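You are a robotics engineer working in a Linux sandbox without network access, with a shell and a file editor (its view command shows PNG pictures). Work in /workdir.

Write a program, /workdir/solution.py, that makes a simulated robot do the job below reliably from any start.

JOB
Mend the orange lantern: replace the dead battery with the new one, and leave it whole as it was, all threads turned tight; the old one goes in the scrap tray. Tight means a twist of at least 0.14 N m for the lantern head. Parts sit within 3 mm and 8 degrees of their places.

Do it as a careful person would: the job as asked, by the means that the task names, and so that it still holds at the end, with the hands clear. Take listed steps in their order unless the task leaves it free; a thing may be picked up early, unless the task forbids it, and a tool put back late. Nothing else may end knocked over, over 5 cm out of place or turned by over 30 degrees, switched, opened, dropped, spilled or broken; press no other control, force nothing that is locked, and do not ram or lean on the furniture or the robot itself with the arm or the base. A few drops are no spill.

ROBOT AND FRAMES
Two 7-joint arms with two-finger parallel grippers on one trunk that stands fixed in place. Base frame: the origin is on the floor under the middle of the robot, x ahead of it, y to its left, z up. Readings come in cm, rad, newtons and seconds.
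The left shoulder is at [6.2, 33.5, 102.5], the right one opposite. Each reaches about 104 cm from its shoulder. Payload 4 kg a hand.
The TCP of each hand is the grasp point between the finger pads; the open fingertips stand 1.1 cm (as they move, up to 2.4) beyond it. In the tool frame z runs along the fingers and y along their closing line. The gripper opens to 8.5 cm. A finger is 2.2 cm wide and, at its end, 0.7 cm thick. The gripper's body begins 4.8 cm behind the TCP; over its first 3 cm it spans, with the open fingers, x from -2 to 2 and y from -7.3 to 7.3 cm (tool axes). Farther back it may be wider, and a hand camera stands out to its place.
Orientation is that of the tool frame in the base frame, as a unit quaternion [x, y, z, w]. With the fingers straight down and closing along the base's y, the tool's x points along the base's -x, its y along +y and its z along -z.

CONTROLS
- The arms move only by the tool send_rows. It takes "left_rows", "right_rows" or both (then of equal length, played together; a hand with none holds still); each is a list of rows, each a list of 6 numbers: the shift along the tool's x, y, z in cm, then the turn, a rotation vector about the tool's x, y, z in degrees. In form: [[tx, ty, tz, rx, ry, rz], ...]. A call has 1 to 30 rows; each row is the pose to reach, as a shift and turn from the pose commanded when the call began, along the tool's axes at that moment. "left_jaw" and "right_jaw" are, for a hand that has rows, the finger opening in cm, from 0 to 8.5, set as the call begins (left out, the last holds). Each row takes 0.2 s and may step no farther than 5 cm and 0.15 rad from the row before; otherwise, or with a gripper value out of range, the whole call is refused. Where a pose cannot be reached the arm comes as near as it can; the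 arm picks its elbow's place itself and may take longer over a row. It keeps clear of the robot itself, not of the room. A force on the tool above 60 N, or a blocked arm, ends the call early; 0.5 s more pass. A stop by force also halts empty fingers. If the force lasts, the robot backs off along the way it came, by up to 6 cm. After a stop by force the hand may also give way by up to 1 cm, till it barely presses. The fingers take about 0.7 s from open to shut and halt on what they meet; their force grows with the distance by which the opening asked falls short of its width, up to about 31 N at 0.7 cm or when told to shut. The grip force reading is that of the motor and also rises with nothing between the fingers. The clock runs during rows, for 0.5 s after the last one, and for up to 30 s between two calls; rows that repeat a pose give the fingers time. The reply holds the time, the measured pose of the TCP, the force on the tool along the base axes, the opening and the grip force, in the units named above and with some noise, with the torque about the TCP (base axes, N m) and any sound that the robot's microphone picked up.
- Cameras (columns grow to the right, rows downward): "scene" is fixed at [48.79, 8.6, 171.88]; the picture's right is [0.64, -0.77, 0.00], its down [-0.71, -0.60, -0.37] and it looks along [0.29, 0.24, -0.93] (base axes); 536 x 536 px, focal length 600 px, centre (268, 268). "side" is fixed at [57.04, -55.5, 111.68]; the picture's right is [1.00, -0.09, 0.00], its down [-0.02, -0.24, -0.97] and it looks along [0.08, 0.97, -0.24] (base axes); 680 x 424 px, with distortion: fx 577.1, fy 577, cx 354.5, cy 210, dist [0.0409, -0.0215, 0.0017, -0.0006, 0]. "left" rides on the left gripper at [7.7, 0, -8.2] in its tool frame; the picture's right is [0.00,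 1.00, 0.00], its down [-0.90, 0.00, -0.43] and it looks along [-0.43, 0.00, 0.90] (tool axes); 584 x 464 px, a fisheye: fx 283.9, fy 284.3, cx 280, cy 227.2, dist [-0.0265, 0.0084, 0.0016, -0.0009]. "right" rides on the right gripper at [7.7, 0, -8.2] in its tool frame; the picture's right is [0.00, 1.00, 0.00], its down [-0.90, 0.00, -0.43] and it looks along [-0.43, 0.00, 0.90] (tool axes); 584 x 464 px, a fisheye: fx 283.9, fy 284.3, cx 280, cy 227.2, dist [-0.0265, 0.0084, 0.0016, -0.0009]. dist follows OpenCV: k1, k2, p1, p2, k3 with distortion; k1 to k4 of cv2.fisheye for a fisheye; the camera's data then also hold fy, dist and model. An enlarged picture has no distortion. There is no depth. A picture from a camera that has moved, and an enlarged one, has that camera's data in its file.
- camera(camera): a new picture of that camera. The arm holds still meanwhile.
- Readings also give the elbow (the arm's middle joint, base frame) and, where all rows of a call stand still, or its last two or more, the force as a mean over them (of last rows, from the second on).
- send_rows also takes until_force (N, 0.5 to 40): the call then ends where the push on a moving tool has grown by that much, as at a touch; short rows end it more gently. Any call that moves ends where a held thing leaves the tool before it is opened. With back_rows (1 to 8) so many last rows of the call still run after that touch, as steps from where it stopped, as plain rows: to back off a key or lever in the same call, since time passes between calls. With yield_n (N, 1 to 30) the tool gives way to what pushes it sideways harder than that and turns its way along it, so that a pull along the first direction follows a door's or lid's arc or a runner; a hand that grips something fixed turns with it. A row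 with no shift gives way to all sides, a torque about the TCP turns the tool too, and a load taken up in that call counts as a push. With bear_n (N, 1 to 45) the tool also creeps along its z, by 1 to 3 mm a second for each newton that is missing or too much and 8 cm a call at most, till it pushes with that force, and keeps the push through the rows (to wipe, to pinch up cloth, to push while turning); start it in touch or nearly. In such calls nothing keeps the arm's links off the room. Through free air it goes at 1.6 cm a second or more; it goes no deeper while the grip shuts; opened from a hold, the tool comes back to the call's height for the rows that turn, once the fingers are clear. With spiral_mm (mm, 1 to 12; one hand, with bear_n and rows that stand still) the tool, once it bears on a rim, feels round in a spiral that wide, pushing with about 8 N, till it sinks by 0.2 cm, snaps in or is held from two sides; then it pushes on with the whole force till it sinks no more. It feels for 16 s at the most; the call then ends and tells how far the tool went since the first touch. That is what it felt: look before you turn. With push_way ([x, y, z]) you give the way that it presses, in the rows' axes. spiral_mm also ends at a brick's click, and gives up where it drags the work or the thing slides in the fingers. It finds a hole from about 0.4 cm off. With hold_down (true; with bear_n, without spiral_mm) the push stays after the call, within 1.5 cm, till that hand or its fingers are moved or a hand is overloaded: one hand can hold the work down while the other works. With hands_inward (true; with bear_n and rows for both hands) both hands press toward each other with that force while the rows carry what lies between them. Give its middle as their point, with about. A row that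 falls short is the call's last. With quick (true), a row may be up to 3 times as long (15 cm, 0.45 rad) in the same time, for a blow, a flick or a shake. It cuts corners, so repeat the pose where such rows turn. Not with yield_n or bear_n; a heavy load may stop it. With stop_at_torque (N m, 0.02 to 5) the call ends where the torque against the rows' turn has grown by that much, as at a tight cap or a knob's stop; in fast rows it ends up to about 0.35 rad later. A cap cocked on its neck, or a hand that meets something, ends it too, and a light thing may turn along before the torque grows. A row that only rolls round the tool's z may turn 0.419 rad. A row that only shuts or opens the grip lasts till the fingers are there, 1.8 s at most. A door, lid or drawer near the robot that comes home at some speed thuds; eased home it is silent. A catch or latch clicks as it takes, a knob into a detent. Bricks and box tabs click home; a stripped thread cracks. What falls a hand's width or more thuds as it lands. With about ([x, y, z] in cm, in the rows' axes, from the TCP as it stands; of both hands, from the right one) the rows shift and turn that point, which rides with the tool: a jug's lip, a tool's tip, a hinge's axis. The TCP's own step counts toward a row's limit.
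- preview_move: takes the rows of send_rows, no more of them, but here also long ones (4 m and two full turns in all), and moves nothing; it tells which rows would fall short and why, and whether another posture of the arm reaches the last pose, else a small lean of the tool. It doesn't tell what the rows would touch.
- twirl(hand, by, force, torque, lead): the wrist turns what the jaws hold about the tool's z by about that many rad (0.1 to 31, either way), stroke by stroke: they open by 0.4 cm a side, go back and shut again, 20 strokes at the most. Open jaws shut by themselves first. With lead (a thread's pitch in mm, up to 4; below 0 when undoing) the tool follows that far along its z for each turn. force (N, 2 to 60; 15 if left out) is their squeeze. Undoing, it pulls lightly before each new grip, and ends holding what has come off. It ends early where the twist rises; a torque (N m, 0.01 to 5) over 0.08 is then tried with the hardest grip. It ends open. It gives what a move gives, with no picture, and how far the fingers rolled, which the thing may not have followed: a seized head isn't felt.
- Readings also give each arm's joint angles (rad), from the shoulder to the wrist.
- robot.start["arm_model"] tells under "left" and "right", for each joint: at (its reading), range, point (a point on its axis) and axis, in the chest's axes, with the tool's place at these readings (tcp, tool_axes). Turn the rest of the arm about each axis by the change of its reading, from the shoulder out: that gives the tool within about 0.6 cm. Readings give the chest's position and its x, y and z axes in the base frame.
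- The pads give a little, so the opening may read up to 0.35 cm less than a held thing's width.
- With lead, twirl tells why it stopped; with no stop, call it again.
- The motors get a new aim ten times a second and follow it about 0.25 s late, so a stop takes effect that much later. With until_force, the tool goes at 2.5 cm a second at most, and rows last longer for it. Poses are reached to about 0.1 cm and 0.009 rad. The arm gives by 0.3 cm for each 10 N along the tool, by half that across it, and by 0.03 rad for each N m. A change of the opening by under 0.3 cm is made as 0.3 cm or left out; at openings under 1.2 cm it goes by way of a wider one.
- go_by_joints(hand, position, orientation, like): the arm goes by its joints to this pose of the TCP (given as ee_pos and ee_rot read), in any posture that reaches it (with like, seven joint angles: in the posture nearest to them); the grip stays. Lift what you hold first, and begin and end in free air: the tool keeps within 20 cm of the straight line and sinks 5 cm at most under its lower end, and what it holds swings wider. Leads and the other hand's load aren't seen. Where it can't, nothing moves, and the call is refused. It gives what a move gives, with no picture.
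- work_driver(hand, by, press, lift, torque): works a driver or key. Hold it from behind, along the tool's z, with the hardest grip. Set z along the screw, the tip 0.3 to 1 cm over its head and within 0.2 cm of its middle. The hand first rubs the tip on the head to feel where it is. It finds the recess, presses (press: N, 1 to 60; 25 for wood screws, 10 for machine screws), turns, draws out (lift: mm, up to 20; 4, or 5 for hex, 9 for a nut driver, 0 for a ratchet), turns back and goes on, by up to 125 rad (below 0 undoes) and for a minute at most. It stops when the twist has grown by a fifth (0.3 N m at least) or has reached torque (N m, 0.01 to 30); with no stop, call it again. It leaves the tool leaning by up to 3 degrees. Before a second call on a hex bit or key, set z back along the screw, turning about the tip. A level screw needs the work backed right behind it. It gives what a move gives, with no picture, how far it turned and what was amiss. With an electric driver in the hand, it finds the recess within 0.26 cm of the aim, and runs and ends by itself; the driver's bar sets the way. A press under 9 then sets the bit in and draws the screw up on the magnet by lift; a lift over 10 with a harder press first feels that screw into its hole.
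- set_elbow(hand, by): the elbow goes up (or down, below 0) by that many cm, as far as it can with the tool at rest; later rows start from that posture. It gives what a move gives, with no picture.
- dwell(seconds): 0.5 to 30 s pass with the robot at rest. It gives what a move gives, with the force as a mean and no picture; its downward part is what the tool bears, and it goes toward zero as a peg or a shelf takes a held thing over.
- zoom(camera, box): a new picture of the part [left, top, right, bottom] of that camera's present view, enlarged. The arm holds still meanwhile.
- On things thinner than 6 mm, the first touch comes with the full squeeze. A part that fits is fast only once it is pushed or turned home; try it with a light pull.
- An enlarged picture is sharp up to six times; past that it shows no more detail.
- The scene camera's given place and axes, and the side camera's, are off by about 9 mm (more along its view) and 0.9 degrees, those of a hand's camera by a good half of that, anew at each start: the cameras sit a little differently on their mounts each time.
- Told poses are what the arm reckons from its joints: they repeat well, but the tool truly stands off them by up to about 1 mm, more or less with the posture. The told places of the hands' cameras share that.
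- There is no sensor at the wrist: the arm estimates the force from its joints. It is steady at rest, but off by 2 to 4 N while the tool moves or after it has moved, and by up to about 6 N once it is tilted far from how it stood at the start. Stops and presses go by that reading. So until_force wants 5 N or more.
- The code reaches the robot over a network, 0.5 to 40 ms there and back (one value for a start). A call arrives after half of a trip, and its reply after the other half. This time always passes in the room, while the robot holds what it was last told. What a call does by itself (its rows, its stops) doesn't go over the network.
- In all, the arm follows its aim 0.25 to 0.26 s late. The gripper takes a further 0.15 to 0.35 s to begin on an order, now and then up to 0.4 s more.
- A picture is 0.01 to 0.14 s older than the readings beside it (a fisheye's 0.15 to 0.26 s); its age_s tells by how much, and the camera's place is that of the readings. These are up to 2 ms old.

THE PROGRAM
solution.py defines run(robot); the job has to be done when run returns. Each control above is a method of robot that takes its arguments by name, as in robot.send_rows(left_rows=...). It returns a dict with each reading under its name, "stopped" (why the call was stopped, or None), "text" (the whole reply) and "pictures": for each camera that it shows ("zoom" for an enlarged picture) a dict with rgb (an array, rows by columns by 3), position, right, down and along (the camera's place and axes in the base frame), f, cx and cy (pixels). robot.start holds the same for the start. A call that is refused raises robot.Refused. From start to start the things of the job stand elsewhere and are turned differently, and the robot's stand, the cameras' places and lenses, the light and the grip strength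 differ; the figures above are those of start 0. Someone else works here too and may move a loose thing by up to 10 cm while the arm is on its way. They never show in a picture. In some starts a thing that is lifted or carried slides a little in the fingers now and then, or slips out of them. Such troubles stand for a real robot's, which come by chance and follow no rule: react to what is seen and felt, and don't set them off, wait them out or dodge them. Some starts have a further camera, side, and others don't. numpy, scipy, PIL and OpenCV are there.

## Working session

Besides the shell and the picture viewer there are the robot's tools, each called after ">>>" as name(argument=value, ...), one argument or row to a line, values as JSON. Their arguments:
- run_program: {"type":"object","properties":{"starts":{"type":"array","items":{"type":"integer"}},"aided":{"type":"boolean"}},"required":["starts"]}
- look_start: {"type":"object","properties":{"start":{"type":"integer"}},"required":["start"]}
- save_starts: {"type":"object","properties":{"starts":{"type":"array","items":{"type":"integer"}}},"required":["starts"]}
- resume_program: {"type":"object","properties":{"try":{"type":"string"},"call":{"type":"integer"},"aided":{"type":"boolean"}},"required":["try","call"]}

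Start 0 reads:
time: 0.0
left_ee_pos: [40.01, 48.24, 109.44]
left_ee_rot: [0.001, 1.0, 0.001, 0.001]
left_force: [0.0, 0.0, 0.0]
left_torque: [0.0, 0.0, 0.0]
left_finger_gap: 8.52
left_grasp_force: 0.1
left_joint angles: [0.374, 0.187, 0.981, 1.571, -0.155, 1.466, -2.525]
left_elbow: [14.1, 30.69, 143.7]
right_ee_pos: [37.64, 0.01, 103.71]
right_ee_rot: [0.001, 1.0, 0.001, 0.001]
right_force: [0.0, 0.0, 0.0]
right_torque: [0.0, 0.0, 0.0]
right_finger_gap: 8.52
right_grasp_force: 0.0
right_joint angles: [0.761, 0.368, -0.063, 1.431, 0.024, 1.342, 2.316]
right_elbow: [17.3, -23.0, 141.71]
chest position: [-0.01, -0.0, 102.5]
chest axes: [[1.0, -0.0004, 0.0], [0.0004, 1.0, 0.0], [0.0, 0.0, 1.0]]
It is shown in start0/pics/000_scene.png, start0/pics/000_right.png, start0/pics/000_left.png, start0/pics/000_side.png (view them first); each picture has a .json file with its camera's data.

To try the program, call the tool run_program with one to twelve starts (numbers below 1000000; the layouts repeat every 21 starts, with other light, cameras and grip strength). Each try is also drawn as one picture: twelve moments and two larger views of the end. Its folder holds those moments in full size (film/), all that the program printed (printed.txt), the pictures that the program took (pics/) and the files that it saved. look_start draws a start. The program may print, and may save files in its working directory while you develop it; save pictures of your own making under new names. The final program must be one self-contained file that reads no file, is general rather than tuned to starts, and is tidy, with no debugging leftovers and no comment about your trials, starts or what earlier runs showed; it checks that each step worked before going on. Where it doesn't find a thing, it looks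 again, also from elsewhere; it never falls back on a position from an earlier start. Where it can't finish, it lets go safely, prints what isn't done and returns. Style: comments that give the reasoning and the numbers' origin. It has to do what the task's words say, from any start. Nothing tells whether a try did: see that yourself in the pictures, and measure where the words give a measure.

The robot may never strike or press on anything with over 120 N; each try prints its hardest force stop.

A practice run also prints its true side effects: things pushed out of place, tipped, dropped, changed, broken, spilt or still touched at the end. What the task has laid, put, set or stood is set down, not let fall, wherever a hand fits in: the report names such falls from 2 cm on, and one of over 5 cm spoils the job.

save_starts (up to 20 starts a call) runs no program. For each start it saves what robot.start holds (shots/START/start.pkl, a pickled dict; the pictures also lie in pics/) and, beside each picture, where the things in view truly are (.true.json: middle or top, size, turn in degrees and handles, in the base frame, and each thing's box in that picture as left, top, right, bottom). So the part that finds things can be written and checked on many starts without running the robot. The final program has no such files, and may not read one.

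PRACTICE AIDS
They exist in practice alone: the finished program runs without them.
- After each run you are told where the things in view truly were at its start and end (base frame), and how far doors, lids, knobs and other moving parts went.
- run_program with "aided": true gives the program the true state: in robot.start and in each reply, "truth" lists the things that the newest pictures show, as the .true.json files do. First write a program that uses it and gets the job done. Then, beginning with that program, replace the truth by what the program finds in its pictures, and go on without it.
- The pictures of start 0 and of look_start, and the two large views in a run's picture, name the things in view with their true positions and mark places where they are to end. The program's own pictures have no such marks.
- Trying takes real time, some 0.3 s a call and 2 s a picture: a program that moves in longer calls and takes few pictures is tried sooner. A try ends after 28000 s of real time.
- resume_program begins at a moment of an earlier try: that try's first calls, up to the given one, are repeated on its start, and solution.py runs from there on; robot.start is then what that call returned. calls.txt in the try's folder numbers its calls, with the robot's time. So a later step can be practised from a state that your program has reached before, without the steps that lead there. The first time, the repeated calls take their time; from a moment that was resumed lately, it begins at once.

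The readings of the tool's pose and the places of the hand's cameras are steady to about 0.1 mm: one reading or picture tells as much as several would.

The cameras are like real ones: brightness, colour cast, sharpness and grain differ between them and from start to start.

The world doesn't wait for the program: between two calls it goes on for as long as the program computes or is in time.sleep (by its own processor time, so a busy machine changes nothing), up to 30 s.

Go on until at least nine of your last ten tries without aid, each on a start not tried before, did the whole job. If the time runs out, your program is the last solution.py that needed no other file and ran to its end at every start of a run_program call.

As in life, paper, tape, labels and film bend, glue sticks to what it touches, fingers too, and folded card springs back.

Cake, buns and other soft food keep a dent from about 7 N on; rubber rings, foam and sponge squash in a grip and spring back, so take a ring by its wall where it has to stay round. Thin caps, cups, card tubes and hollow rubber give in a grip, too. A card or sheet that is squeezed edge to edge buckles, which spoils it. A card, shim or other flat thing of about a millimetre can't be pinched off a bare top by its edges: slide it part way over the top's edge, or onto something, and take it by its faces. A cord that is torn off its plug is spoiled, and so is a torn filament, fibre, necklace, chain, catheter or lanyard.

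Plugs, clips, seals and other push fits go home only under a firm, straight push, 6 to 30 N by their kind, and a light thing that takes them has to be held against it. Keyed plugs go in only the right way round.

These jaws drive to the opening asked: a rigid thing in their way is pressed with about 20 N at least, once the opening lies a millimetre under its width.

```bash
cd /workdir; ls -laR . | head -60; nproc; free -g; python3 -V
```

```text
.:
total 16
drwxr-xr-x  4 agent agent 4096 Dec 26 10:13 .
drwxr-xr-x 22 root  root  4096 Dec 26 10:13 ..
drwxr-xr-x  2 agent agent 4096 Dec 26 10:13 pics
drwxr-xr-x  3 agent agent 4096 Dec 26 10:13 start0

./pics:
total 8
drwxr-xr-x 2 agent agent 4096 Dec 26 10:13 .
drwxr-xr-x 4 agent agent 4096 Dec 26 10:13 ..

./start0:
total 12
drwxr-xr-x 3 agent agent 4096 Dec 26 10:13 .
drwxr-xr-x 4 agent agent 4096 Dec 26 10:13 ..
drwxr-xr-x 2 agent agent 4096 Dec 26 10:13 pics

./start0/pics:
total 1600
drwxr-xr-x 2 agent agent   4096 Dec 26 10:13 .
drwxr-xr-x 3 agent agent   4096 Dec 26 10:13 ..
-rw-r--r-- 1 agent agent    270 Jan  1  1970 000_left.json
-rw-r--r-- 1 agent agent 358227 Jan  1  1970 000_left.png
-rw-r--r-- 1 agent agent    271 Jan  1  1970 000_right.json
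-rw-r--r-- 1 agent agent 385373 Jan  1  1970 000_right.png
-rw-r--r-- 1 agent agent    190 Jan  1  1970 000_scene.json
-rw-r--r-- 1 agent agent 465672 Jan  1  1970 000_scene.png
-rw-r--r-- 1 agent agent    273 Jan  1  1970 000_side.json
-rw-r--r-- 1 agent agent 395191 Jan  1  1970 000_side.png
2
               total        used        free      shared  buff/cache   available
Mem:               3           0           3           0           0           3
Swap:              0           0           0
Python 3.13.15
```

View /workdir/start0/pics/000_scene.png

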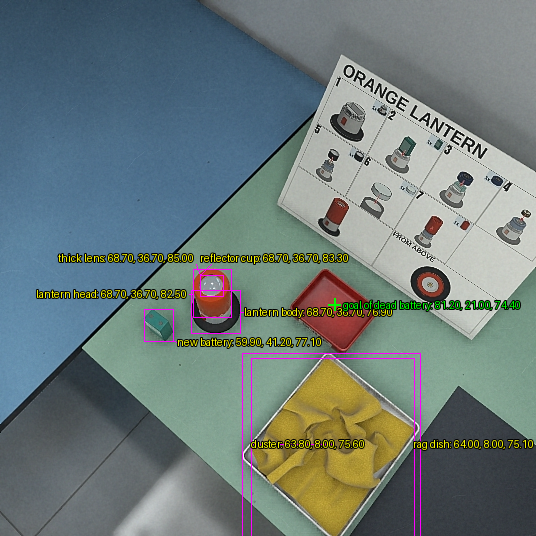

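View /workdir/start0/pics/000_right.png

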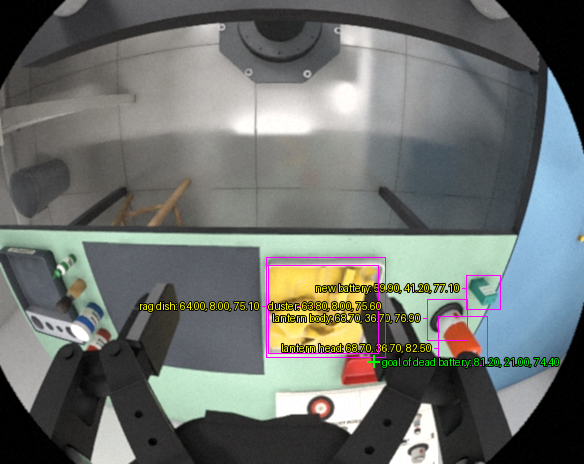

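View /workdir/start0/pics/000_left.png

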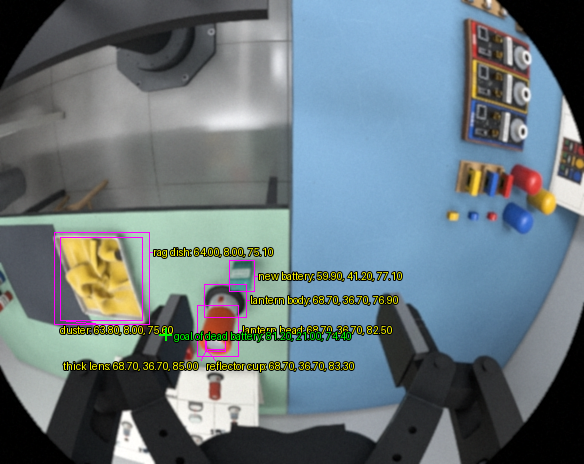

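View /workdir/start0/pics/000_side.png

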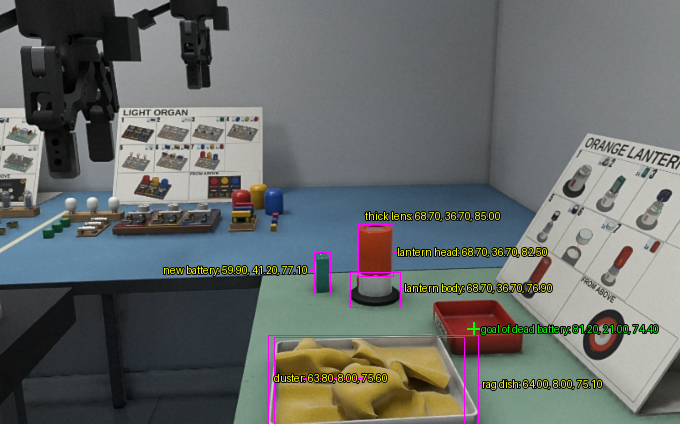

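>>> save_starts(
  starts=[0,1,2,3,4,5,6,7,8,9,10,11,12,13,14,15,16,17,18,19],
)

```text
shots/0: start.pkl, pics/000_scene.true.json, pics/000_right.true.json, pics/000_left.true.json, pics/000_side.true.json
shots/1: start.pkl, pics/000_scene.true.json, pics/000_right.true.json, pics/000_left.true.json, pics/000_side.true.json
shots/2: start.pkl, pics/000_scene.true.json, pics/000_right.true.json, pics/000_left.true.json, pics/000_side.true.json
shots/3: start.pkl, pics/000_scene.true.json, pics/000_right.true.json, pics/000_left.true.json, pics/000_side.true.json
shots/4: start.pkl, pics/000_scene.true.json, pics/000_right.true.json, pics/000_left.true.json, pics/000_side.true.json
shots/5: start.pkl, pics/000_scene.true.json, pics/000_right.true.json, pics/000_left.true.json, pics/000_side.true.json
shots/6: start.pkl, pics/000_scene.true.json, pics/000_right.true.json, pics/000_left.true.json, pics/000_side.true.json
shots/7: start.pkl, pics/000_scene.true.json, pics/000_right.true.json, pics/000_left.true.json, pics/000_side.true.json
shots/8: start.pkl, pics/000_scene.true.json, pics/000_right.true.json, pics/000_left.true.json, pics/000_side.true.json
shots/9: start.pkl, pics/000_scene.true.json, pics/000_right.true.json, pics/000_left.true.json, pics/000_side.true.json
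shots/10: start.pkl, pics/000_scene.true.json, pics/000_right.true.json, pics/000_left.true.json, pics/000_side.true.json
shots/11: start.pkl, pics/000_scene.true.json, pics/000_right.true.json, pics/000_left.true.json, pics/000_side.true.json
shots/12: start.pkl, pics/000_scene.true.json, pics/000_right.true.json, pics/000_left.true.json, pics/000_side.true.json
shots/13: start.pkl, pics/000_scene.true.json, pics/000_right.true.json, pics/000_left.true.json, pics/000_side.true.json
shots/14: start.pkl, pics/000_scene.true.json, pics/000_right.true.json, pics/000_left.true.json, pics/000_side.true.json
shots/15: start.pkl, pics/000_scene.true.json, pics/000_right.true.json, pics/000_left.true.json, pics/000_side.true.json
shots/16: start.pkl, pics/000_scene.true.json, pics/000_right.true.json, pics/000_left.true.json, pics/000_side.true.json
shots/17: start.pkl, pics/000_scene.true.json, pics/000_right.true.json, pics/000_left.true.json, pics/000_side.true.json
shots/18: start.pkl, pics/000_scene.true.json, pics/000_right.true.json, pics/000_left.true.json, pics/000_side.true.json
shots/19: start.pkl, pics/000_scene.true.json, pics/000_right.true.json, pics/000_left.true.json, pics/000_side.true.json
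```

```bash
cd /workdir; cat start0/pics/*.json; pip list 2>/dev/null
```

```text
{"position": [32.3, 48.32, 117.66], "right": [0.0013, 1.0, -0.0004], "down": [0.9018, -0.001, 0.4322], "along": [0.4322, -0.0009, -0.9018], "f": 283.9, "cx": 280.0, "cy": 227.2, "fy": 284.3, "dist": [-0.0265, 0.0084, 0.0016, -0.0009], "model": "fisheye", "age_s": 0.211}{"position": [29.91, 0.04, 111.74], "right": [0.0012, 1.0, -0.0006], "down": [0.9016, -0.0008, 0.4324], "along": [0.4324, -0.0011, -0.9016], "f": 283.9, "cx": 280.0, "cy": 227.2, "fy": 284.3, "dist": [-0.0265, 0.0084, 0.0016, -0.0009], "model": "fisheye", "age_s": 0.197}{"position": [48.79, 8.6, 171.88], "right": [0.644, -0.765, 0.0], "down": [-0.7092, -0.597, -0.3749], "along": [0.2868, 0.2415, -0.927], "f": 599.6, "cx": 268.0, "cy": 268.0, "age_s": 0.099}{"position": [57.04, -55.5, 111.68], "right": [0.9962, -0.087, 0.0], "down": [-0.0209, -0.2393, -0.9707], "along": [0.0845, 0.967, -0.2402], "f": 577.1, "cx": 354.5, "cy": 210.0, "fy": 577.0, "dist": [0.0409, -0.0215, 0.0017, -0.0006, 0], "model": "radial", "age_s": 0.113}
```

```bash
cd /workdir; ls shots/0 shots/0/pics; cat shots/0/pics/000_scene.true.json; echo; python3 -c "
import pickle
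d=pickle.load(open('shots/0/start.pkl','rb'))
for k,v in d.items():
    if k=='pictures':
        for c,p in v.items(): print(c,{a:(b if a!='rgb' else b.shape) for a,b in p.items()})
    else: print(k,':',v)
import cv2, scipy, numpy
print(cv2.__version__, scipy.__version__, numpy.__version__)
"
```

```text
shots/0:
pics
start.pkl

shots/0/pics:
000_left.json
000_left.png
000_left.true.json
000_right.json
000_right.png
000_right.true.json
000_scene.json
000_scene.png
000_scene.true.json
000_side.json
000_side.png
000_side.true.json
{"time_s": 0.0, "things": [{"name": "lantern body", "centre": [68.7, 36.7, 76.9], "size": [8.4, 8.4, 5.8], "yaw": -90.0, "tilt": 0, "foot_top_z": [74.0, 79.8], "box": [191, 290, 240, 333]}, {"name": "new battery", "centre": [59.9, 41.2, 77.1], "size": [3.5, 2.2, 6.2], "yaw": -86.0, "tilt": 0, "foot_top_z": [74.0, 80.2], "box": [144, 309, 173, 341]}, {"name": "reflector cup", "centre": [68.7, 36.7, 83.3], "size": [4.7, 4.7, 3.0], "yaw": -90.0, "tilt": 0, "foot_top_z": [81.8, 84.8], "box": [200, 275, 223, 296]}, {"name": "thick lens", "centre": [68.7, 36.7, 85.0], "size": [4.1, 4.1, 1.3], "yaw": -90.0, "tilt": 0, "foot_top_z": [84.4, 85.7], "box": [200, 275, 223, 296]}, {"name": "lantern head", "centre": [68.7, 36.7, 82.5], "size": [5.7, 5.7, 7.2], "yaw": -90.0, "tilt": 0, "foot_top_z": [78.8, 86.1], "box": [193, 269, 231, 317]}, {"name": "scrap tray inside", "top": [81.2, 21.0, 74.4], "size": [11.4, 9.4], "yaw": -90.0}, {"name": "duster", "centre": [63.8, 8.0, 75.6], "corners": [[53.4, -1.1, 74.5], [74.4, -1.0, 74.5], [74.6, 17.1, 74.5], [55.3, 17.1, 74.6]], "top_z": 79.0, "own_corners": [[55.3, 17.1, 74.6], [53.4, -1.1, 74.5], [74.4, -1.0, 74.5], [74.6, 17.1, 74.5]], "lies_open": 0.54, "box": [251, 358, 414, 536]}, {"name": "rag dish", "centre":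 [64.0, 8.0, 75.1], "size": [19.0, 22.0, 2.2], "yaw": -90.0, "tilt": 0, "foot_top_z": [74.0, 76.2], "box": [242, 353, 420, 536]}]}
stopped : None
text : time: 0.0
left_ee_pos: [40.01, 48.24, 109.44]
left_ee_rot: [0.001, 1.0, 0.001, 0.001]
left_force: [0.0, 0.0, 0.0]
left_torque: [0.0, 0.0, 0.0]
left_finger_gap: 8.52
left_grasp_force: 0.1
left_joint angles: [0.374, 0.187, 0.981, 1.571, -0.155, 1.466, -2.525]
left_elbow: [14.1, 30.69, 143.7]
right_ee_pos: [37.64, 0.01, 103.71]
right_ee_rot: [0.001, 1.0, 0.001, 0.001]
right_force: [0.0, 0.0, 0.0]
right_torque: [0.0, 0.0, 0.0]
right_finger_gap: 8.52
right_grasp_force: 0.0
right_joint angles: [0.761, 0.368, -0.063, 1.431, 0.024, 1.342, 2.316]
right_elbow: [17.3, -23.0, 141.71]
chest position: [-0.01, -0.0, 102.5]
chest axes: [[1.0, -0.0004, 0.0], [0.0004, 1.0, 0.0], [0.0, 0.0, 1.0]]
time : 0.0
left_ee_pos : [40.01, 48.24, 109.44]
left_ee_rot : [0.001, 1.0, 0.001, 0.001]
left_force : [0.0, 0.0, 0.0]
left_torque : [0.0, 0.0, 0.0]
left_finger_gap : 8.52
left_grasp_force : 0.1
left_joint angles : [0.374, 0.187, 0.981, 1.571, -0.155, 1.466, -2.525]
left_elbow : [14.1, 30.69, 143.7]
right_ee_pos : [37.64, 0.01, 103.71]
right_ee_rot : [0.001, 1.0, 0.001, 0.001]
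right_force : [0.0, 0.0, 0.0]
right_torque : [0.0, 0.0, 0.0]
right_finger_gap : 8.52
right_grasp_force : 0.0
right_joint angles : [0.761, 0.368, -0.063, 1.431, 0.024, 1.342, 2.316]
right_elbow : [17.3, -23.0, 141.71]
chest position : [-0.01, -0.0, 102.5]
chest axes : [[1.0, -0.0004, 0.0], [0.0004, 1.0, 0.0], [0.0, 0.0, 1.0]]
scene {'position': array([ 48.79,   8.6 , 171.88]), 'right': array([ 0.644, -0.765,  0.   ]), 'down': array([-0.7092, -0.597 , -0.3749]), 'along': array([ 0.2868,  0.2415, -0.927 ]), 'f': 599.6, 'cx': 268.0, 'cy': 268.0, 'age_s': 0.099, 'rgb': (536, 536, 3)}
right {'position': array([2.9910e+01, 4.0000e-02, 1.1174e+02]), 'right': array([ 1.2e-03,  1.0e+00, -6.0e-04]), 'down': array([ 9.016e-01, -8.000e-04,  4.324e-01]), 'along': array([ 0.4324, -0.0011, -0.9016]), 'f': 283.9, 'cx': 280.0, 'cy': 227.2, 'fy': 284.3, 'dist': array([-0.0265,  0.0084,  0.0016, -0.0009]), 'model': 'fisheye', 'age_s': 0.197, 'rgb': (464, 584, 3)}
left {'position': array([ 32.3 ,  48.32, 117.66]), 'right': array([ 1.3e-03,  1.0e+00, -4.0e-04]), 'down': array([ 0.9018, -0.001 ,  0.4322]), 'along': array([ 4.322e-01, -9.000e-04, -9.018e-01]), 'f': 283.9, 'cx': 280.0, 'cy': 227.2, 'fy': 284.3, 'dist': array([-0.0265,  0.0084,  0.0016, -0.0009]), 'model': 'fisheye', 'age_s': 0.211, 'rgb': (464, 584, 3)}
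side {'position': array([ 57.04, -55.5 , 111.68]), 'right': array([ 0.9962, -0.087 ,  0.    ]), 'down': array([-0.0209, -0.2393, -0.9707]), 'along': array([ 0.0845,  0.967 , -0.2402]), 'f': 577.1, 'cx': 354.5, 'cy': 210.0, 'fy': 577.0, 'dist': array([ 0.0409, -0.0215,  0.0017, -0.0006,  0.    ]), 'model': 'radial', 'age_s': 0.113, 'rgb': (424, 680, 3)}
arm_model : {'left': {'at': [0.37298, 0.18675, 0.9807, 1.57027, -0.15551, 1.46625, -2.52479], 'range': [[-3.05433, 3.05433], [-2.19911, 2.19911], [-3.05433, 3.05433], [0.03491, 2.53073], [-3.05433, 3.05433], [-2.04204, 2.04204], [-3.05433, 3.05433]], 'point': [[6.0, 33.0, -12.84], [6.2, 33.5, 0.0], [10.07, 32.67, 20.67], [14.06, 30.73, 41.25], [31.34, 42.18, 39.0], [39.95, 48.26, 37.91], [39.98, 48.26, 21.17]], 'axis': [[0.0, 0.0, -1.0], [0.3643, 0.9313, 0.0], [0.1729, -0.0677, 0.9826], [-0.5576, 0.8156, 0.1543], [0.812, 0.5746, -0.1029], [-0.5776, 0.8163, 0.0002], [0.0011, 0.0011, -1.0]], 'slides': [False, False, False, False, False, False, False], 'tcp': [40.0, 48.27, 6.96], 'tool_axes': [[-1.0, 0.0009, -0.0011], [0.0009, 1.0, 0.0011], [0.0011, 0.0011, -1.0]]}, 'right': {'at': [0.76044, 0.36861, -0.06353, 1.43065, 0.02356, 1.34163, 2.31553], 'range': [[-3.05433, 3.05433], [-2.19911, 2.19911], [-3.05433, 3.05433], [0.03491, 2.53073], [-3.05433, 3.05433], [-2.04204, 2.04204], [-3.05433, 3.05433]], 'point': [[6.0, -33.0, -12.84], [6.37, -33.39, 0.0], [12.3, -28.63, 19.62], [17.33, -22.97, 39.26], [30.64, -7.61, 34.57], [37.63, -0.02, 32.18], [37.63, 0.01, 15.44]], 'axis': [[0.0, 0.0, 1.0], [-0.6893, 0.7245, 0.0], [-0.261, -0.2484, -0.9328], [-0.7308, 0.6822, 0.0229], [-0.6609, -0.7157, 0.2257], [-0.7347, 0.6784, -0.0001], [-0.001, -0.0009, 1.0]], 'slides': [False, False, False, False, False, False, False], 'tcp': [37.65, 0.02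, 1.23], 'tool_axes': [[-1.0, 0.0008, -0.001], [0.0008, 1.0, 0.0009], [0.001, 0.0009, -1.0]]}}
4.12.0 1.16.1 2.3.5
```

```bash
cd /workdir; mkdir -p dev; cat > dev/montage.py <<'E'
import cv2, numpy as np, sys
def montage(files, out, cols, scale=1.0, labels=None):
    ims=[]
    for i,f in enumerate(files):
        im=cv2.imread(f) if isinstance(f,str) else f.copy()
        if im is None: im=np.zeros((100,100,3),np.uint8)
        im=cv2.resize(im,None,fx=scale,fy=scale,interpolation=cv2.INTER_AREA if scale<1 else cv2.INTER_CUBIC)
        if labels: cv2.putText(im,str(labels[i]),(5,20),0,0.6,(0,255,255),2)
        ims.append(im)
    h=max(i.shape[0] for i in ims); w=max(i.shape[1] for i in ims)
    rows=(len(ims)+cols-1)//cols
    M=np.zeros((rows*h,cols*w,3),np.uint8)
    for k,im in enumerate(ims):
        M[k//cols*h:k//cols*h+im.shape[0],k%cols*w:k%cols*w+im.shape[1]]=im
    cv2.imwrite(out,M)
E
python3 -c "
import sys; sys.path.insert(0,'dev')
from montage import montage
montage([f'shots/{i}/pics/000_scene.png' for i in range(12)],'dev/m1.png',4,0.85,list(range(12)))
montage([f'shots/{i}/pics/000_scene.png' for i in range(12,20)],'dev/m2.png',4,0.85,list(range(12,20)))
"
```

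```text
(no output)
```

View /workdir/dev/m1.png

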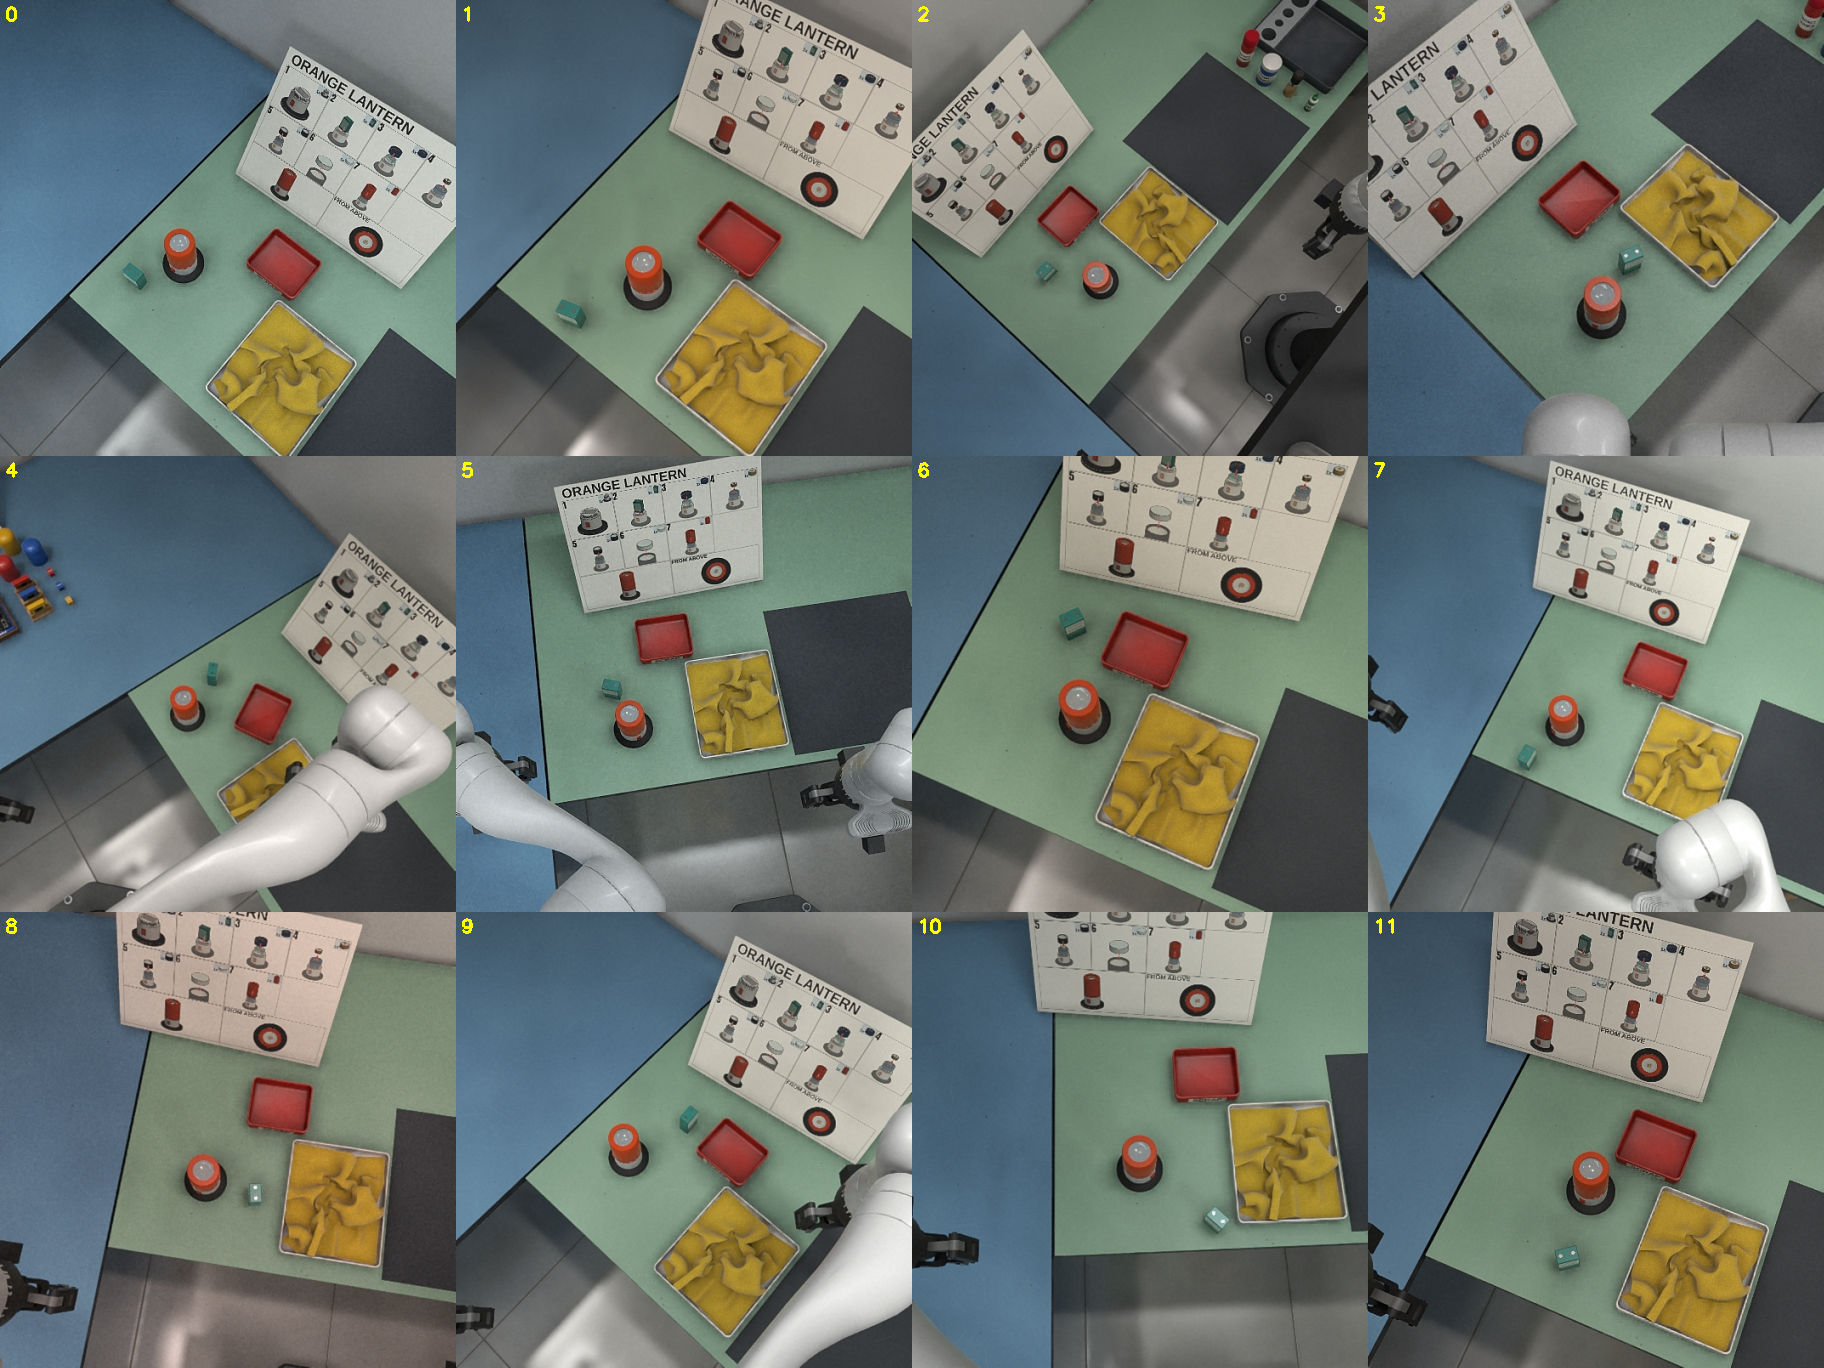

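```bash
cd /workdir; python3 -c "
import json,pickle,glob
for i in range(20):
    T={}
    for f in glob.glob(f'shots/{i}/pics/*.true.json'):
        for t in json.load(open(f))['things']: T[t['name']]=t
    d=pickle.load(open(f'shots/{i}/start.pkl','rb'))
    print(i,list(d['pictures']),d['left_ee_pos'],d['right_ee_pos'],d['chest position'],d['chest axes'][0], d['pictures']['scene']['position'])
    for n,t in T.items():
        print('    ',n,t.get('centre',t.get('top')),t.get('size'),t.get('yaw'))
" | head -220
```

```text
0 ['scene', 'right', 'left', 'side'] [40.01, 48.24, 109.44] [37.64, 0.01, 103.71] [-0.01, -0.0, 102.5] [1.0, -0.0004, 0.0] [ 48.79   8.6  171.88]
     lantern body [68.7, 36.7, 76.9] [8.4, 8.4, 5.8] -90.0
     new battery [59.9, 41.2, 77.1] [3.5, 2.2, 6.2] -86.0
     reflector cup [68.7, 36.7, 83.3] [4.7, 4.7, 3.0] -90.0
     thick lens [68.7, 36.7, 85.0] [4.1, 4.1, 1.3] -90.0
     lantern head [68.7, 36.7, 82.5] [5.7, 5.7, 7.2] -90.0
     scrap tray inside [81.2, 21.0, 74.4] [11.4, 9.4] -90.0
     duster [63.8, 8.0, 75.6] None None
     rag dish [64.0, 8.0, 75.1] [19.0, 22.0, 2.2] -90.0
1 ['scene', 'right', 'left', 'side'] [46.47, 55.91, 105.83] [37.56, -2.18, 102.71] [0.0, 0.02, 102.47] [1.0, -0.0004, 0.0] [ 42.34   2.39 171.3 ]
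     lantern body [64.9, 28.5, 76.9] [8.4, 8.4, 5.8] -155.0
     new battery [52.9, 34.6, 77.1] [3.5, 2.2, 6.2] 106.0
     reflector cup [64.9, 28.5, 83.3] [4.7, 4.7, 3.0] -155.0
     thick lens [64.9, 28.5, 85.0] [4.1, 4.1, 1.3] -155.0
     lantern head [64.9, 28.5, 82.5] [5.7, 5.7, 7.2] -155.0
     scrap tray inside [81.2, 21.0, 74.4] [11.4, 9.4] -90.0
     duster [63.8, 8.0, 75.6] None None
     rag dish [64.0, 8.0, 75.1] [19.0, 22.0, 2.2] -90.0
     card holder [42.0, 86.2, 74.9] [6.0, 11.6, 1.8] 0.0
2 ['scene', 'right', 'left', 'side'] [44.85, 60.48, 105.86] [37.61, 1.22, 103.84] [0.01, 0.01, 102.49] [1.0, 0.0, 0.0] [ 48.91  35.48 176.39]
     lantern body [65.1, 32.5, 76.9] [8.4, 8.4, 5.8] -155.0
     new battery [75.6, 39.0, 77.1] [3.5, 2.2, 6.2] 88.0
     reflector cup [65.1, 32.5, 83.3] [4.7, 4.7, 3.0] -155.0
     thick lens [65.1, 32.5, 85.0] [4.1, 4.1, 1.3] -155.0
     lantern head [65.1, 32.5, 82.5] [5.7, 5.7, 7.2] -155.0
     scrap tray inside [81.2, 26.0, 74.4] [11.4, 9.4] -90.0
     duster [63.8, 13.0, 75.6] None None
     rag dish [64.0, 13.0, 75.1] [19.0, 22.0, 2.2] -90.0
     card holder [42.0, 91.2, 74.9] [6.0, 11.6, 1.8] 0.0
3 ['scene', 'right', 'left', 'side'] [52.36, 54.04, 99.62] [37.55, -2.32, 100.71] [-0.0, 0.0, 102.47] [1.0, 0.0, 0.0] [ 50.7   54.2  171.84]
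     lantern body [68.8, 33.3, 76.9] [8.4, 8.4, 5.8] -158.0
     new battery [71.4, 23.7, 77.1] [3.5, 2.2, 6.2] -112.0
     reflector cup [68.8, 33.3, 83.3] [4.7, 4.7, 3.0] -158.0
     thick lens [68.8, 33.3, 85.0] [4.1, 4.1, 1.3] -158.0
     lantern head [68.8, 33.3, 82.5] [5.7, 5.7, 7.2] -158.0
     scrap tray inside [86.2, 21.0, 74.4] [11.4, 9.4] -90.0
     card holder [47.0, 86.2, 74.9] [6.0, 11.6, 1.8] 0.0
     duster [68.8, 8.0, 75.6] None None
     rag dish [69.0, 8.0, 75.1] [19.0, 22.0, 2.2] -90.0
4 ['scene', 'right', 'left', 'side'] [37.65, 0.65, 99.77] [50.22, -51.3, 101.39] [0.01, -0.0, 102.49] [1.0, 0.0, 0.0] [ 35.81 -38.12 175.68]
     lantern body [66.8, -22.3, 76.9] [8.4, 8.4, 5.8] -136.0
     new battery [76.9, -26.5, 77.1] [3.5, 2.2, 6.2] 2.0
     reflector cup [66.8, -22.3, 83.3] [4.7, 4.7, 3.0] -136.0
     thick lens [66.8, -22.3, 85.0] [4.1, 4.1, 1.3] -136.0
     lantern head [66.8, -22.3, 82.5] [5.7, 5.7, 7.2] -136.0
     scrap tray inside [69.7, -39.8, 74.4] [11.4, 9.4] 163.0
     duster [50.7, -46.5, 75.6] None None
     rag dish [50.9, -46.7, 75.1] [19.0, 22.0, 2.2] -135.0
     scrap tray [69.7, -39.8, 75.5] [12.0, 10.0, 3.0] 163.0
     lantern leaflet [85.7, -63.3, 87.3] [42.0, 19.3, 26.5] -132.0
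5 ['scene', 'right', 'left', 'side'] [49.64, 53.26, 99.99] [37.58, -1.9, 103.63] [-0.0, -0.01, 102.47] [1.0, -0.0004, 0.0] [ 25.18  27.23 204.86]
     lantern body [62.1, 30.5, 76.9] [8.4, 8.4, 5.8] -71.0
     new battery [70.7, 33.7, 77.1] [3.5, 2.2, 6.2] -110.0
     reflector cup [62.1, 30.5, 83.3] [4.7, 4.7, 3.0] -71.0
     thick lens [62.1, 30.5, 85.0] [4.1, 4.1, 1.3] -71.0
     lantern head [62.1, 30.5, 82.5] [5.7, 5.7, 7.2] -71.0
     scrap tray inside [81.2, 21.0, 74.4] [11.4, 9.4] -90.0
     duster [63.8, 8.0, 75.6] None None
     rag dish [64.0, 8.0, 75.1] [19.0, 22.0, 2.2] -90.0
     card holder [42.0, 86.2, 74.9] [6.0, 11.6, 1.8] 0.0
6 ['scene', 'right', 'left', 'side'] [50.56, 44.03, 107.58] [37.59, 1.57, 101.35] [-0.01, -0.01, 102.47] [1.0, -0.0004, 0.0] [ 51.08  11.44 172.59]
     lantern body [72.2, 30.5, 76.9] [8.4, 8.4, 5.8] -117.0
     new battery [85.4, 38.4, 77.1] [3.5, 2.2, 6.2] -40.0
     reflector cup [72.2, 30.5, 83.3] [4.7, 4.7, 3.0] -117.0
     thick lens [72.2, 30.5, 85.0] [4.1, 4.1, 1.3] -117.0
     lantern head [72.2, 30.5, 82.5] [5.7, 5.7, 7.2] -117.0
     scrap tray inside [86.2, 26.0, 74.4] [11.4, 9.4] -90.0
     duster [68.8, 13.0, 75.6] None None
     rag dish [69.0, 13.0, 75.1] [19.0, 22.0, 2.2] -90.0
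7 ['scene', 'right', 'left', 'side'] [41.4, 56.03, 110.36] [37.28, 4.86, 108.12] [0.0, 0.0, 102.49] [1.0, -0.0004, 0.0] [ 24.81  11.54 203.39]
     lantern body [62.0, 33.9, 76.9] [8.4, 8.4, 5.8] -118.0
     new battery [52.2, 37.8, 77.1] [3.5, 2.2, 6.2] 175.0
     reflector cup [62.0, 33.9, 83.3] [4.7, 4.7, 3.0] -118.0
     thick lens [62.0, 33.9, 85.0] [4.1, 4.1, 1.3] -118.0
     lantern head [62.0, 33.9, 82.5] [5.7, 5.7, 7.2] -118.0
     scrap tray inside [81.2, 21.0, 74.4] [11.4, 9.4] -90.0
     duster [63.8, 8.0, 75.6] None None
     rag dish [64.0, 8.0, 75.1] [19.0, 22.0, 2.2] -90.0
8 ['scene', 'right', 'left', 'side'] [42.82, 55.41, 109.81] [37.42, 3.71, 103.98] [0.01, 0.02, 102.48] [1.0, -0.0004, 0.0] [ 49.    32.05 175.28]
     lantern body [64.4, 38.1, 76.9] [8.4, 8.4, 5.8] -104.0
     new battery [62.8, 28.4, 77.1] [3.5, 2.2, 6.2] 11.0
     reflector cup [64.4, 38.1, 83.3] [4.7, 4.7, 3.0] -104.0
     thick lens [64.4, 38.1, 85.0] [4.1, 4.1, 1.3] -104.0
     lantern head [64.4, 38.1, 82.5] [5.7, 5.7, 7.2] -104.0
     scrap tray inside [81.2, 26.0, 74.4] [11.4, 9.4] -90.0
     duster [63.8, 13.0, 75.6] None None
     rag dish [64.0, 13.0, 75.1] [19.0, 22.0, 2.2] -90.0
9 ['scene', 'right', 'left', 'side'] [37.61, -2.12, 101.25] [48.29, -57.69, 99.76] [0.01, 0.01, 102.47] [1.0, 0.0, 0.0] [ 34.83 -33.48 173.42]
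     lantern body [69.3, -24.6, 76.9] [8.4, 8.4, 5.8] 176.0
     new battery [76.0, -37.5, 77.1] [3.5, 2.2, 6.2] -42.0
     reflector cup [69.3, -24.6, 83.3] [4.7, 4.7, 3.0] 176.0
     thick lens [69.3, -24.6, 85.0] [4.1, 4.1, 1.3] 176.0
     lantern head [69.3, -24.6, 82.5] [5.7, 5.7, 7.2] 176.0
     scrap tray inside [68.7, -46.1, 74.4] [11.4, 9.4] -135.0
     duster [47.2, -43.0, 75.6] None None
     rag dish [47.4, -43.1, 75.1] [19.0, 22.0, 2.2] -135.0
     scrap tray [68.7, -46.1, 75.5] [12.0, 10.0, 3.0] -135.0
     lantern leaflet [85.5, -60.8, 87.3] [42.0, 19.3, 26.5] -127.0
     spray can [21.4, -85.8, 79.4] [3.7, 3.7, 10.8] -135.0
     swab tub [16.5, -80.3, 77.9] [4.7, 4.7, 7.8] -135.0
10 ['scene', 'right', 'left', 'side'] [45.92, 59.62, 107.64] [37.47, 3.83, 108.58] [-0.01, -0.0, 102.48] [1.0, -0.0004, 0.0] [ 38.4   34.64 175.05]
     lantern body [63.8, 34.0, 76.9] [8.4, 8.4, 5.8] -41.0
     new battery [53.5, 21.4, 77.1] [3.5, 2.2, 6.2] 44.0
     reflector cup [63.8, 34.0, 83.3] [4.7, 4.7, 3.0] -41.0
     thick lens [63.8, 34.0, 85.0] [4.1, 4.1, 1.3] -41.0
     lantern head [63.8, 34.0, 82.5] [5.7, 5.7, 7.2] -41.0
     scrap tray inside [81.2, 21.0, 74.4] [11.4, 9.4] -90.0
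     duster [63.8, 8.0, 75.6] None None
     card holder [42.0, 86.2, 74.9] [6.0, 11.6, 1.8] 0.0
     rag dish [64.0, 8.0, 75.1] [19.0, 22.0, 2.2] -90.0
11 ['scene', 'right', 'left', 'side'] [44.98, 41.4, 109.12] [37.62, -1.2, 109.28] [0.0, -0.01, 102.49] [1.0, -0.0004, 0.0] [ 43.83  15.12 175.74]
     lantern body [74.7, 28.4, 76.9] [8.4, 8.4, 5.8] -97.0
     new battery [62.0, 27.2, 77.1] [3.5, 2.2, 6.2] 127.0
     reflector cup [74.7, 28.4, 83.3] [4.7, 4.7, 3.0] -97.0
     thick lens [74.7, 28.4, 85.0] [4.1, 4.1, 1.3] -97.0
     lantern head [74.7, 28.4, 82.5] [5.7, 5.7, 7.2] -97.0
     scrap tray inside [86.2, 21.0, 74.4] [11.4, 9.4] -90.0
12 ['scene', 'right', 'left', 'side'] [53.02, 12.08, 99.8] [47.84, -40.52, 99.39] [-0.01, 0.0, 102.48] [1.0, 0.0, 0.0] [ 61.24  -0.72 179.28]
     lantern body [74.5, -16.5, 76.9] [8.4, 8.4, 5.8] -76.0
     new battery [64.5, -8.8, 77.1] [3.5, 2.2, 6.2] 162.0
     reflector cup [74.5, -16.5, 83.3] [4.7, 4.7, 3.0] -76.0
     thick lens [74.5, -16.5, 85.0] [4.1, 4.1, 1.3] -76.0
     lantern head [74.5, -16.5, 82.5] [5.7, 5.7, 7.2] -76.0
     scrap tray inside [79.3, -35.5, 74.4] [11.4, 9.4] -135.0
     duster [57.8, -32.3, 75.6] None None
     rag dish [58.0, -32.5, 75.1] [19.0, 22.0, 2.2] -135.0
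     scrap tray [79.3, -35.5, 75.5] [12.0, 10.0, 3.0] -135.0
     swab tub [27.1, -69.7, 77.9] [4.7, 4.7, 7.8] -135.0
     dusting brush [21.4, -65.1, 78.5] [2.8, 2.8, 9.1] -135.0
     oil dropper [17.2, -60.3, 77.7] [2.1, 2.1, 7.4] -135.0
     spray can [32.0, -75.2, 79.4] [3.7, 3.7, 10.8] -135.0
13 ['scene', 'right', 'left', 'side'] [48.93, 57.16, 102.5] [37.44, 3.63, 109.39] [0.0, 0.0, 102.48] [1.0, -0.0004, 0.0] [ 73.65  34.21 176.38]
     lantern body [61.4, 31.8, 76.9] [8.4, 8.4, 5.8] -59.0
     new battery [58.4, 22.3, 77.1] [3.5, 2.2, 6.2] 130.0
     reflector cup [61.4, 31.8, 83.3] [4.7, 4.7, 3.0] -59.0
     thick lens [61.4, 31.8, 85.0] [4.1, 4.1, 1.3] -59.0
     lantern head [61.4, 31.8, 82.5] [5.7, 5.7, 7.2] -59.0
     scrap tray inside [81.2, 21.0, 74.4] [11.4, 9.4] -90.0
     card holder [42.0, 86.2, 74.9] [6.0, 11.6, 1.8] 0.0
     duster [63.8, 8.0, 75.6] None None
     rag dish [64.0, 8.0, 75.1] [19.0, 22.0, 2.2] -90.0
14 ['scene', 'right', 'left', 'side'] [46.81, 41.72, 110.03] [37.65, -0.74, 102.98] [0.0, 0.02, 102.48] [1.0, -0.0004, 0.0] [ 41.32   1.47 169.42]
     lantern body [64.8, 31.7, 76.9] [8.4, 8.4, 5.8] -123.0
     new battery [57.8, 21.6, 77.1] [3.5, 2.2, 6.2] 26.0
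     reflector cup [64.8, 31.7, 83.3] [4.7, 4.7, 3.0] -123.0
     thick lens [64.8, 31.7, 85.0] [4.1, 4.1, 1.3] -123.0
     lantern head [64.8, 31.7, 82.5] [5.7, 5.7, 7.2] -123.0
     scrap tray inside [81.2, 21.0, 74.4] [11.4, 9.4] -90.0
     duster [63.8, 8.0, 75.6] None None
     rag dish [64.0, 8.0, 75.1] [19.0, 22.0, 2.2] -90.0
15 ['scene', 'right', 'left', 'side'] [42.26, 52.89, 110.32] [37.56, 2.08, 109.11] [0.01, 0.01, 102.48] [1.0, -0.0004, 0.0] [ 57.5   30.98 180.87]
     lantern body [74.6, 43.4, 76.9] [8.4, 8.4, 5.8] -53.0
     new battery [70.2, 32.5, 77.1] [3.5, 2.2, 6.2] -127.0
     reflector cup [74.6, 43.4, 83.3] [4.7, 4.7, 3.0] -53.0
     thick lens [74.6, 43.4, 85.0] [4.1, 4.1, 1.3] -53.0
     lantern head [74.6, 43.4, 82.5] [5.7, 5.7, 7.2] -53.0
     scrap tray inside [91.2, 26.0, 74.4] [11.4, 9.4] -90.0
16 ['scene', 'right', 'left', 'side'] [39.43, 49.47, 110.06] [37.39, 3.93, 105.96] [-0.01, -0.0, 102.47] [1.0, -0.0004, 0.0] [ 38.53  -0.34 203.39]
     lantern body [62.4, 34.5, 76.9] [8.4, 8.4, 5.8] -108.0
     new battery [71.2, 34.1, 77.1] [3.5, 2.2, 6.2] 54.0
     reflector cup [62.4, 34.5, 83.3] [4.7, 4.7, 3.0] -108.0
     thick lens [62.4, 34.5, 85.0] [4.1, 4.1, 1.3] -108.0
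     lantern head [62.4, 34.5, 82.5] [5.7, 5.7, 7.2] -108.0
     scrap tray inside [81.2, 21.0, 74.4] [11.4, 9.4] -90.0
     duster [63.8, 8.0, 75.6] None None
     rag dish [64.0, 8.0, 75.1] [19.0, 22.0, 2.2] -90.0
17 ['scene', 'right', 'left', 'side'] [46.56, 52.4, 107.23] [37.45, 3.62, 106.78] [0.01, -0.0, 102.47] [1.0, -0.0004, 0.0] [ 36.3   36.47 170.17]
     lantern body [68.7, 36.3, 76.9] [8.4, 8.4, 5.8] -104.0
     new battery [61.0, 27.7, 77.1] [3.5, 2.2, 6.2] 99.0
     reflector cup [68.7, 36.3, 83.3] [4.7, 4.7, 3.0] -104.0
     thick lens [68.7, 36.3, 85.0] [4.1, 4.1, 1.3] -104.0
     lantern head [68.7, 36.3, 82.5] [5.7, 5.7, 7.2] -104.0
     scrap tray inside [81.2, 21.0, 74.4] [11.4, 9.4] -90.0
     duster [63.8, 8.0, 75.6] None None
     rag dish [64.0, 8.0, 75.1] [19.0, 22.0, 2.2] -90.0
18 ['scene', 'right', 'left', 'side'] [41.35, 49.47, 110.36] [37.58, 1.25, 109.93] [-0.01, 0.01, 102.47] [1.0, -0.0004, 0.0] [ 41.91   2.28 169.63]
     lantern body [59.9, 34.2, 76.9] [8.4, 8.4, 5.8] -124.0
     new battery [71.9, 30.2, 77.1] [3.5, 2.2, 6.2] 169.0
     reflector cup [59.9, 34.2, 83.3] [4.7, 4.7, 3.0] -124.0
     thick lens [59.9, 34.2, 85.0] [4.1, 4.1, 1.3] -124.0
     lantern head [59.9, 34.2, 82.5] [5.7, 5.7, 7.2] -124.0
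     scrap tray inside [81.2, 21.0, 74.4] [11.4, 9.4] -90.0
     duster [63.8, 8.0, 75.6] None None
     rag dish [64.0, 8.0, 75.1] [19.0, 22.0, 2.2] -90.0
19 ['scene', 'right', 'left', 'side'] [43.85, 46.3, 109.7] [37.6, 0.08, 100.52] [-0.0, 0.01, 102.49] [1.0, -0.0004, 0.0] [ 66.82  21.3  171.1 ]
     lantern body [67.2, 45.4, 76.9] [8.4, 8.4, 5.8] -85.0
     new battery [59.7, 32.5, 77.1] [3.5, 2.2, 6.2] -63.0
     reflector cup [67.2, 45.4, 83.3] [4.7, 4.7, 3.0] -85.0
     thick lens [67.2, 45.4, 85.0] [4.1, 4.1, 1.3] -85.0
     lantern head [67.2, 45.4, 82.5] [5.7, 5.7, 7.2] -85.0
     scrap tray inside [71.2, 31.8, 74.4] [11.4, 9.4] -92.0
     duster [63.8, 13.0, 75.6] None None
     rag dish [64.0, 13.0, 75.1] [19.0, 22.0, 2.2] -90.0
```

```bash
cd /workdir; cat > solution.py <<'E'
import cv2, numpy as np
def run(robot):
    def z(cam, box, name):
        r = robot.zoom(camera=cam, box=box)
        p = r['pictures']['zoom']
        print(name, p['rgb'].shape, {k:v for k,v in p.items() if k!='rgb'})
        cv2.imwrite(name+'.png', p['rgb'][:,:,::-1])
    z('scene',[270,45,536,340],'poster')
    z('scene',[320,70,410,160],'p1')
    z('scene',[370,110,460,200],'p2')
    z('scene',[425,145,515,235],'p3')
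    z('scene',[446,180,536,270],'p4')
    z('scene',[290,130,380,220],'p5')
    z('scene',[335,155,425,245],'p6')
    z('scene',[390,185,480,275],'p7')
    z('scene',[140,250,250,360],'lan')
    z('side',[300,210,420,320],'lan_side')
E
```

```text
(no output)
```

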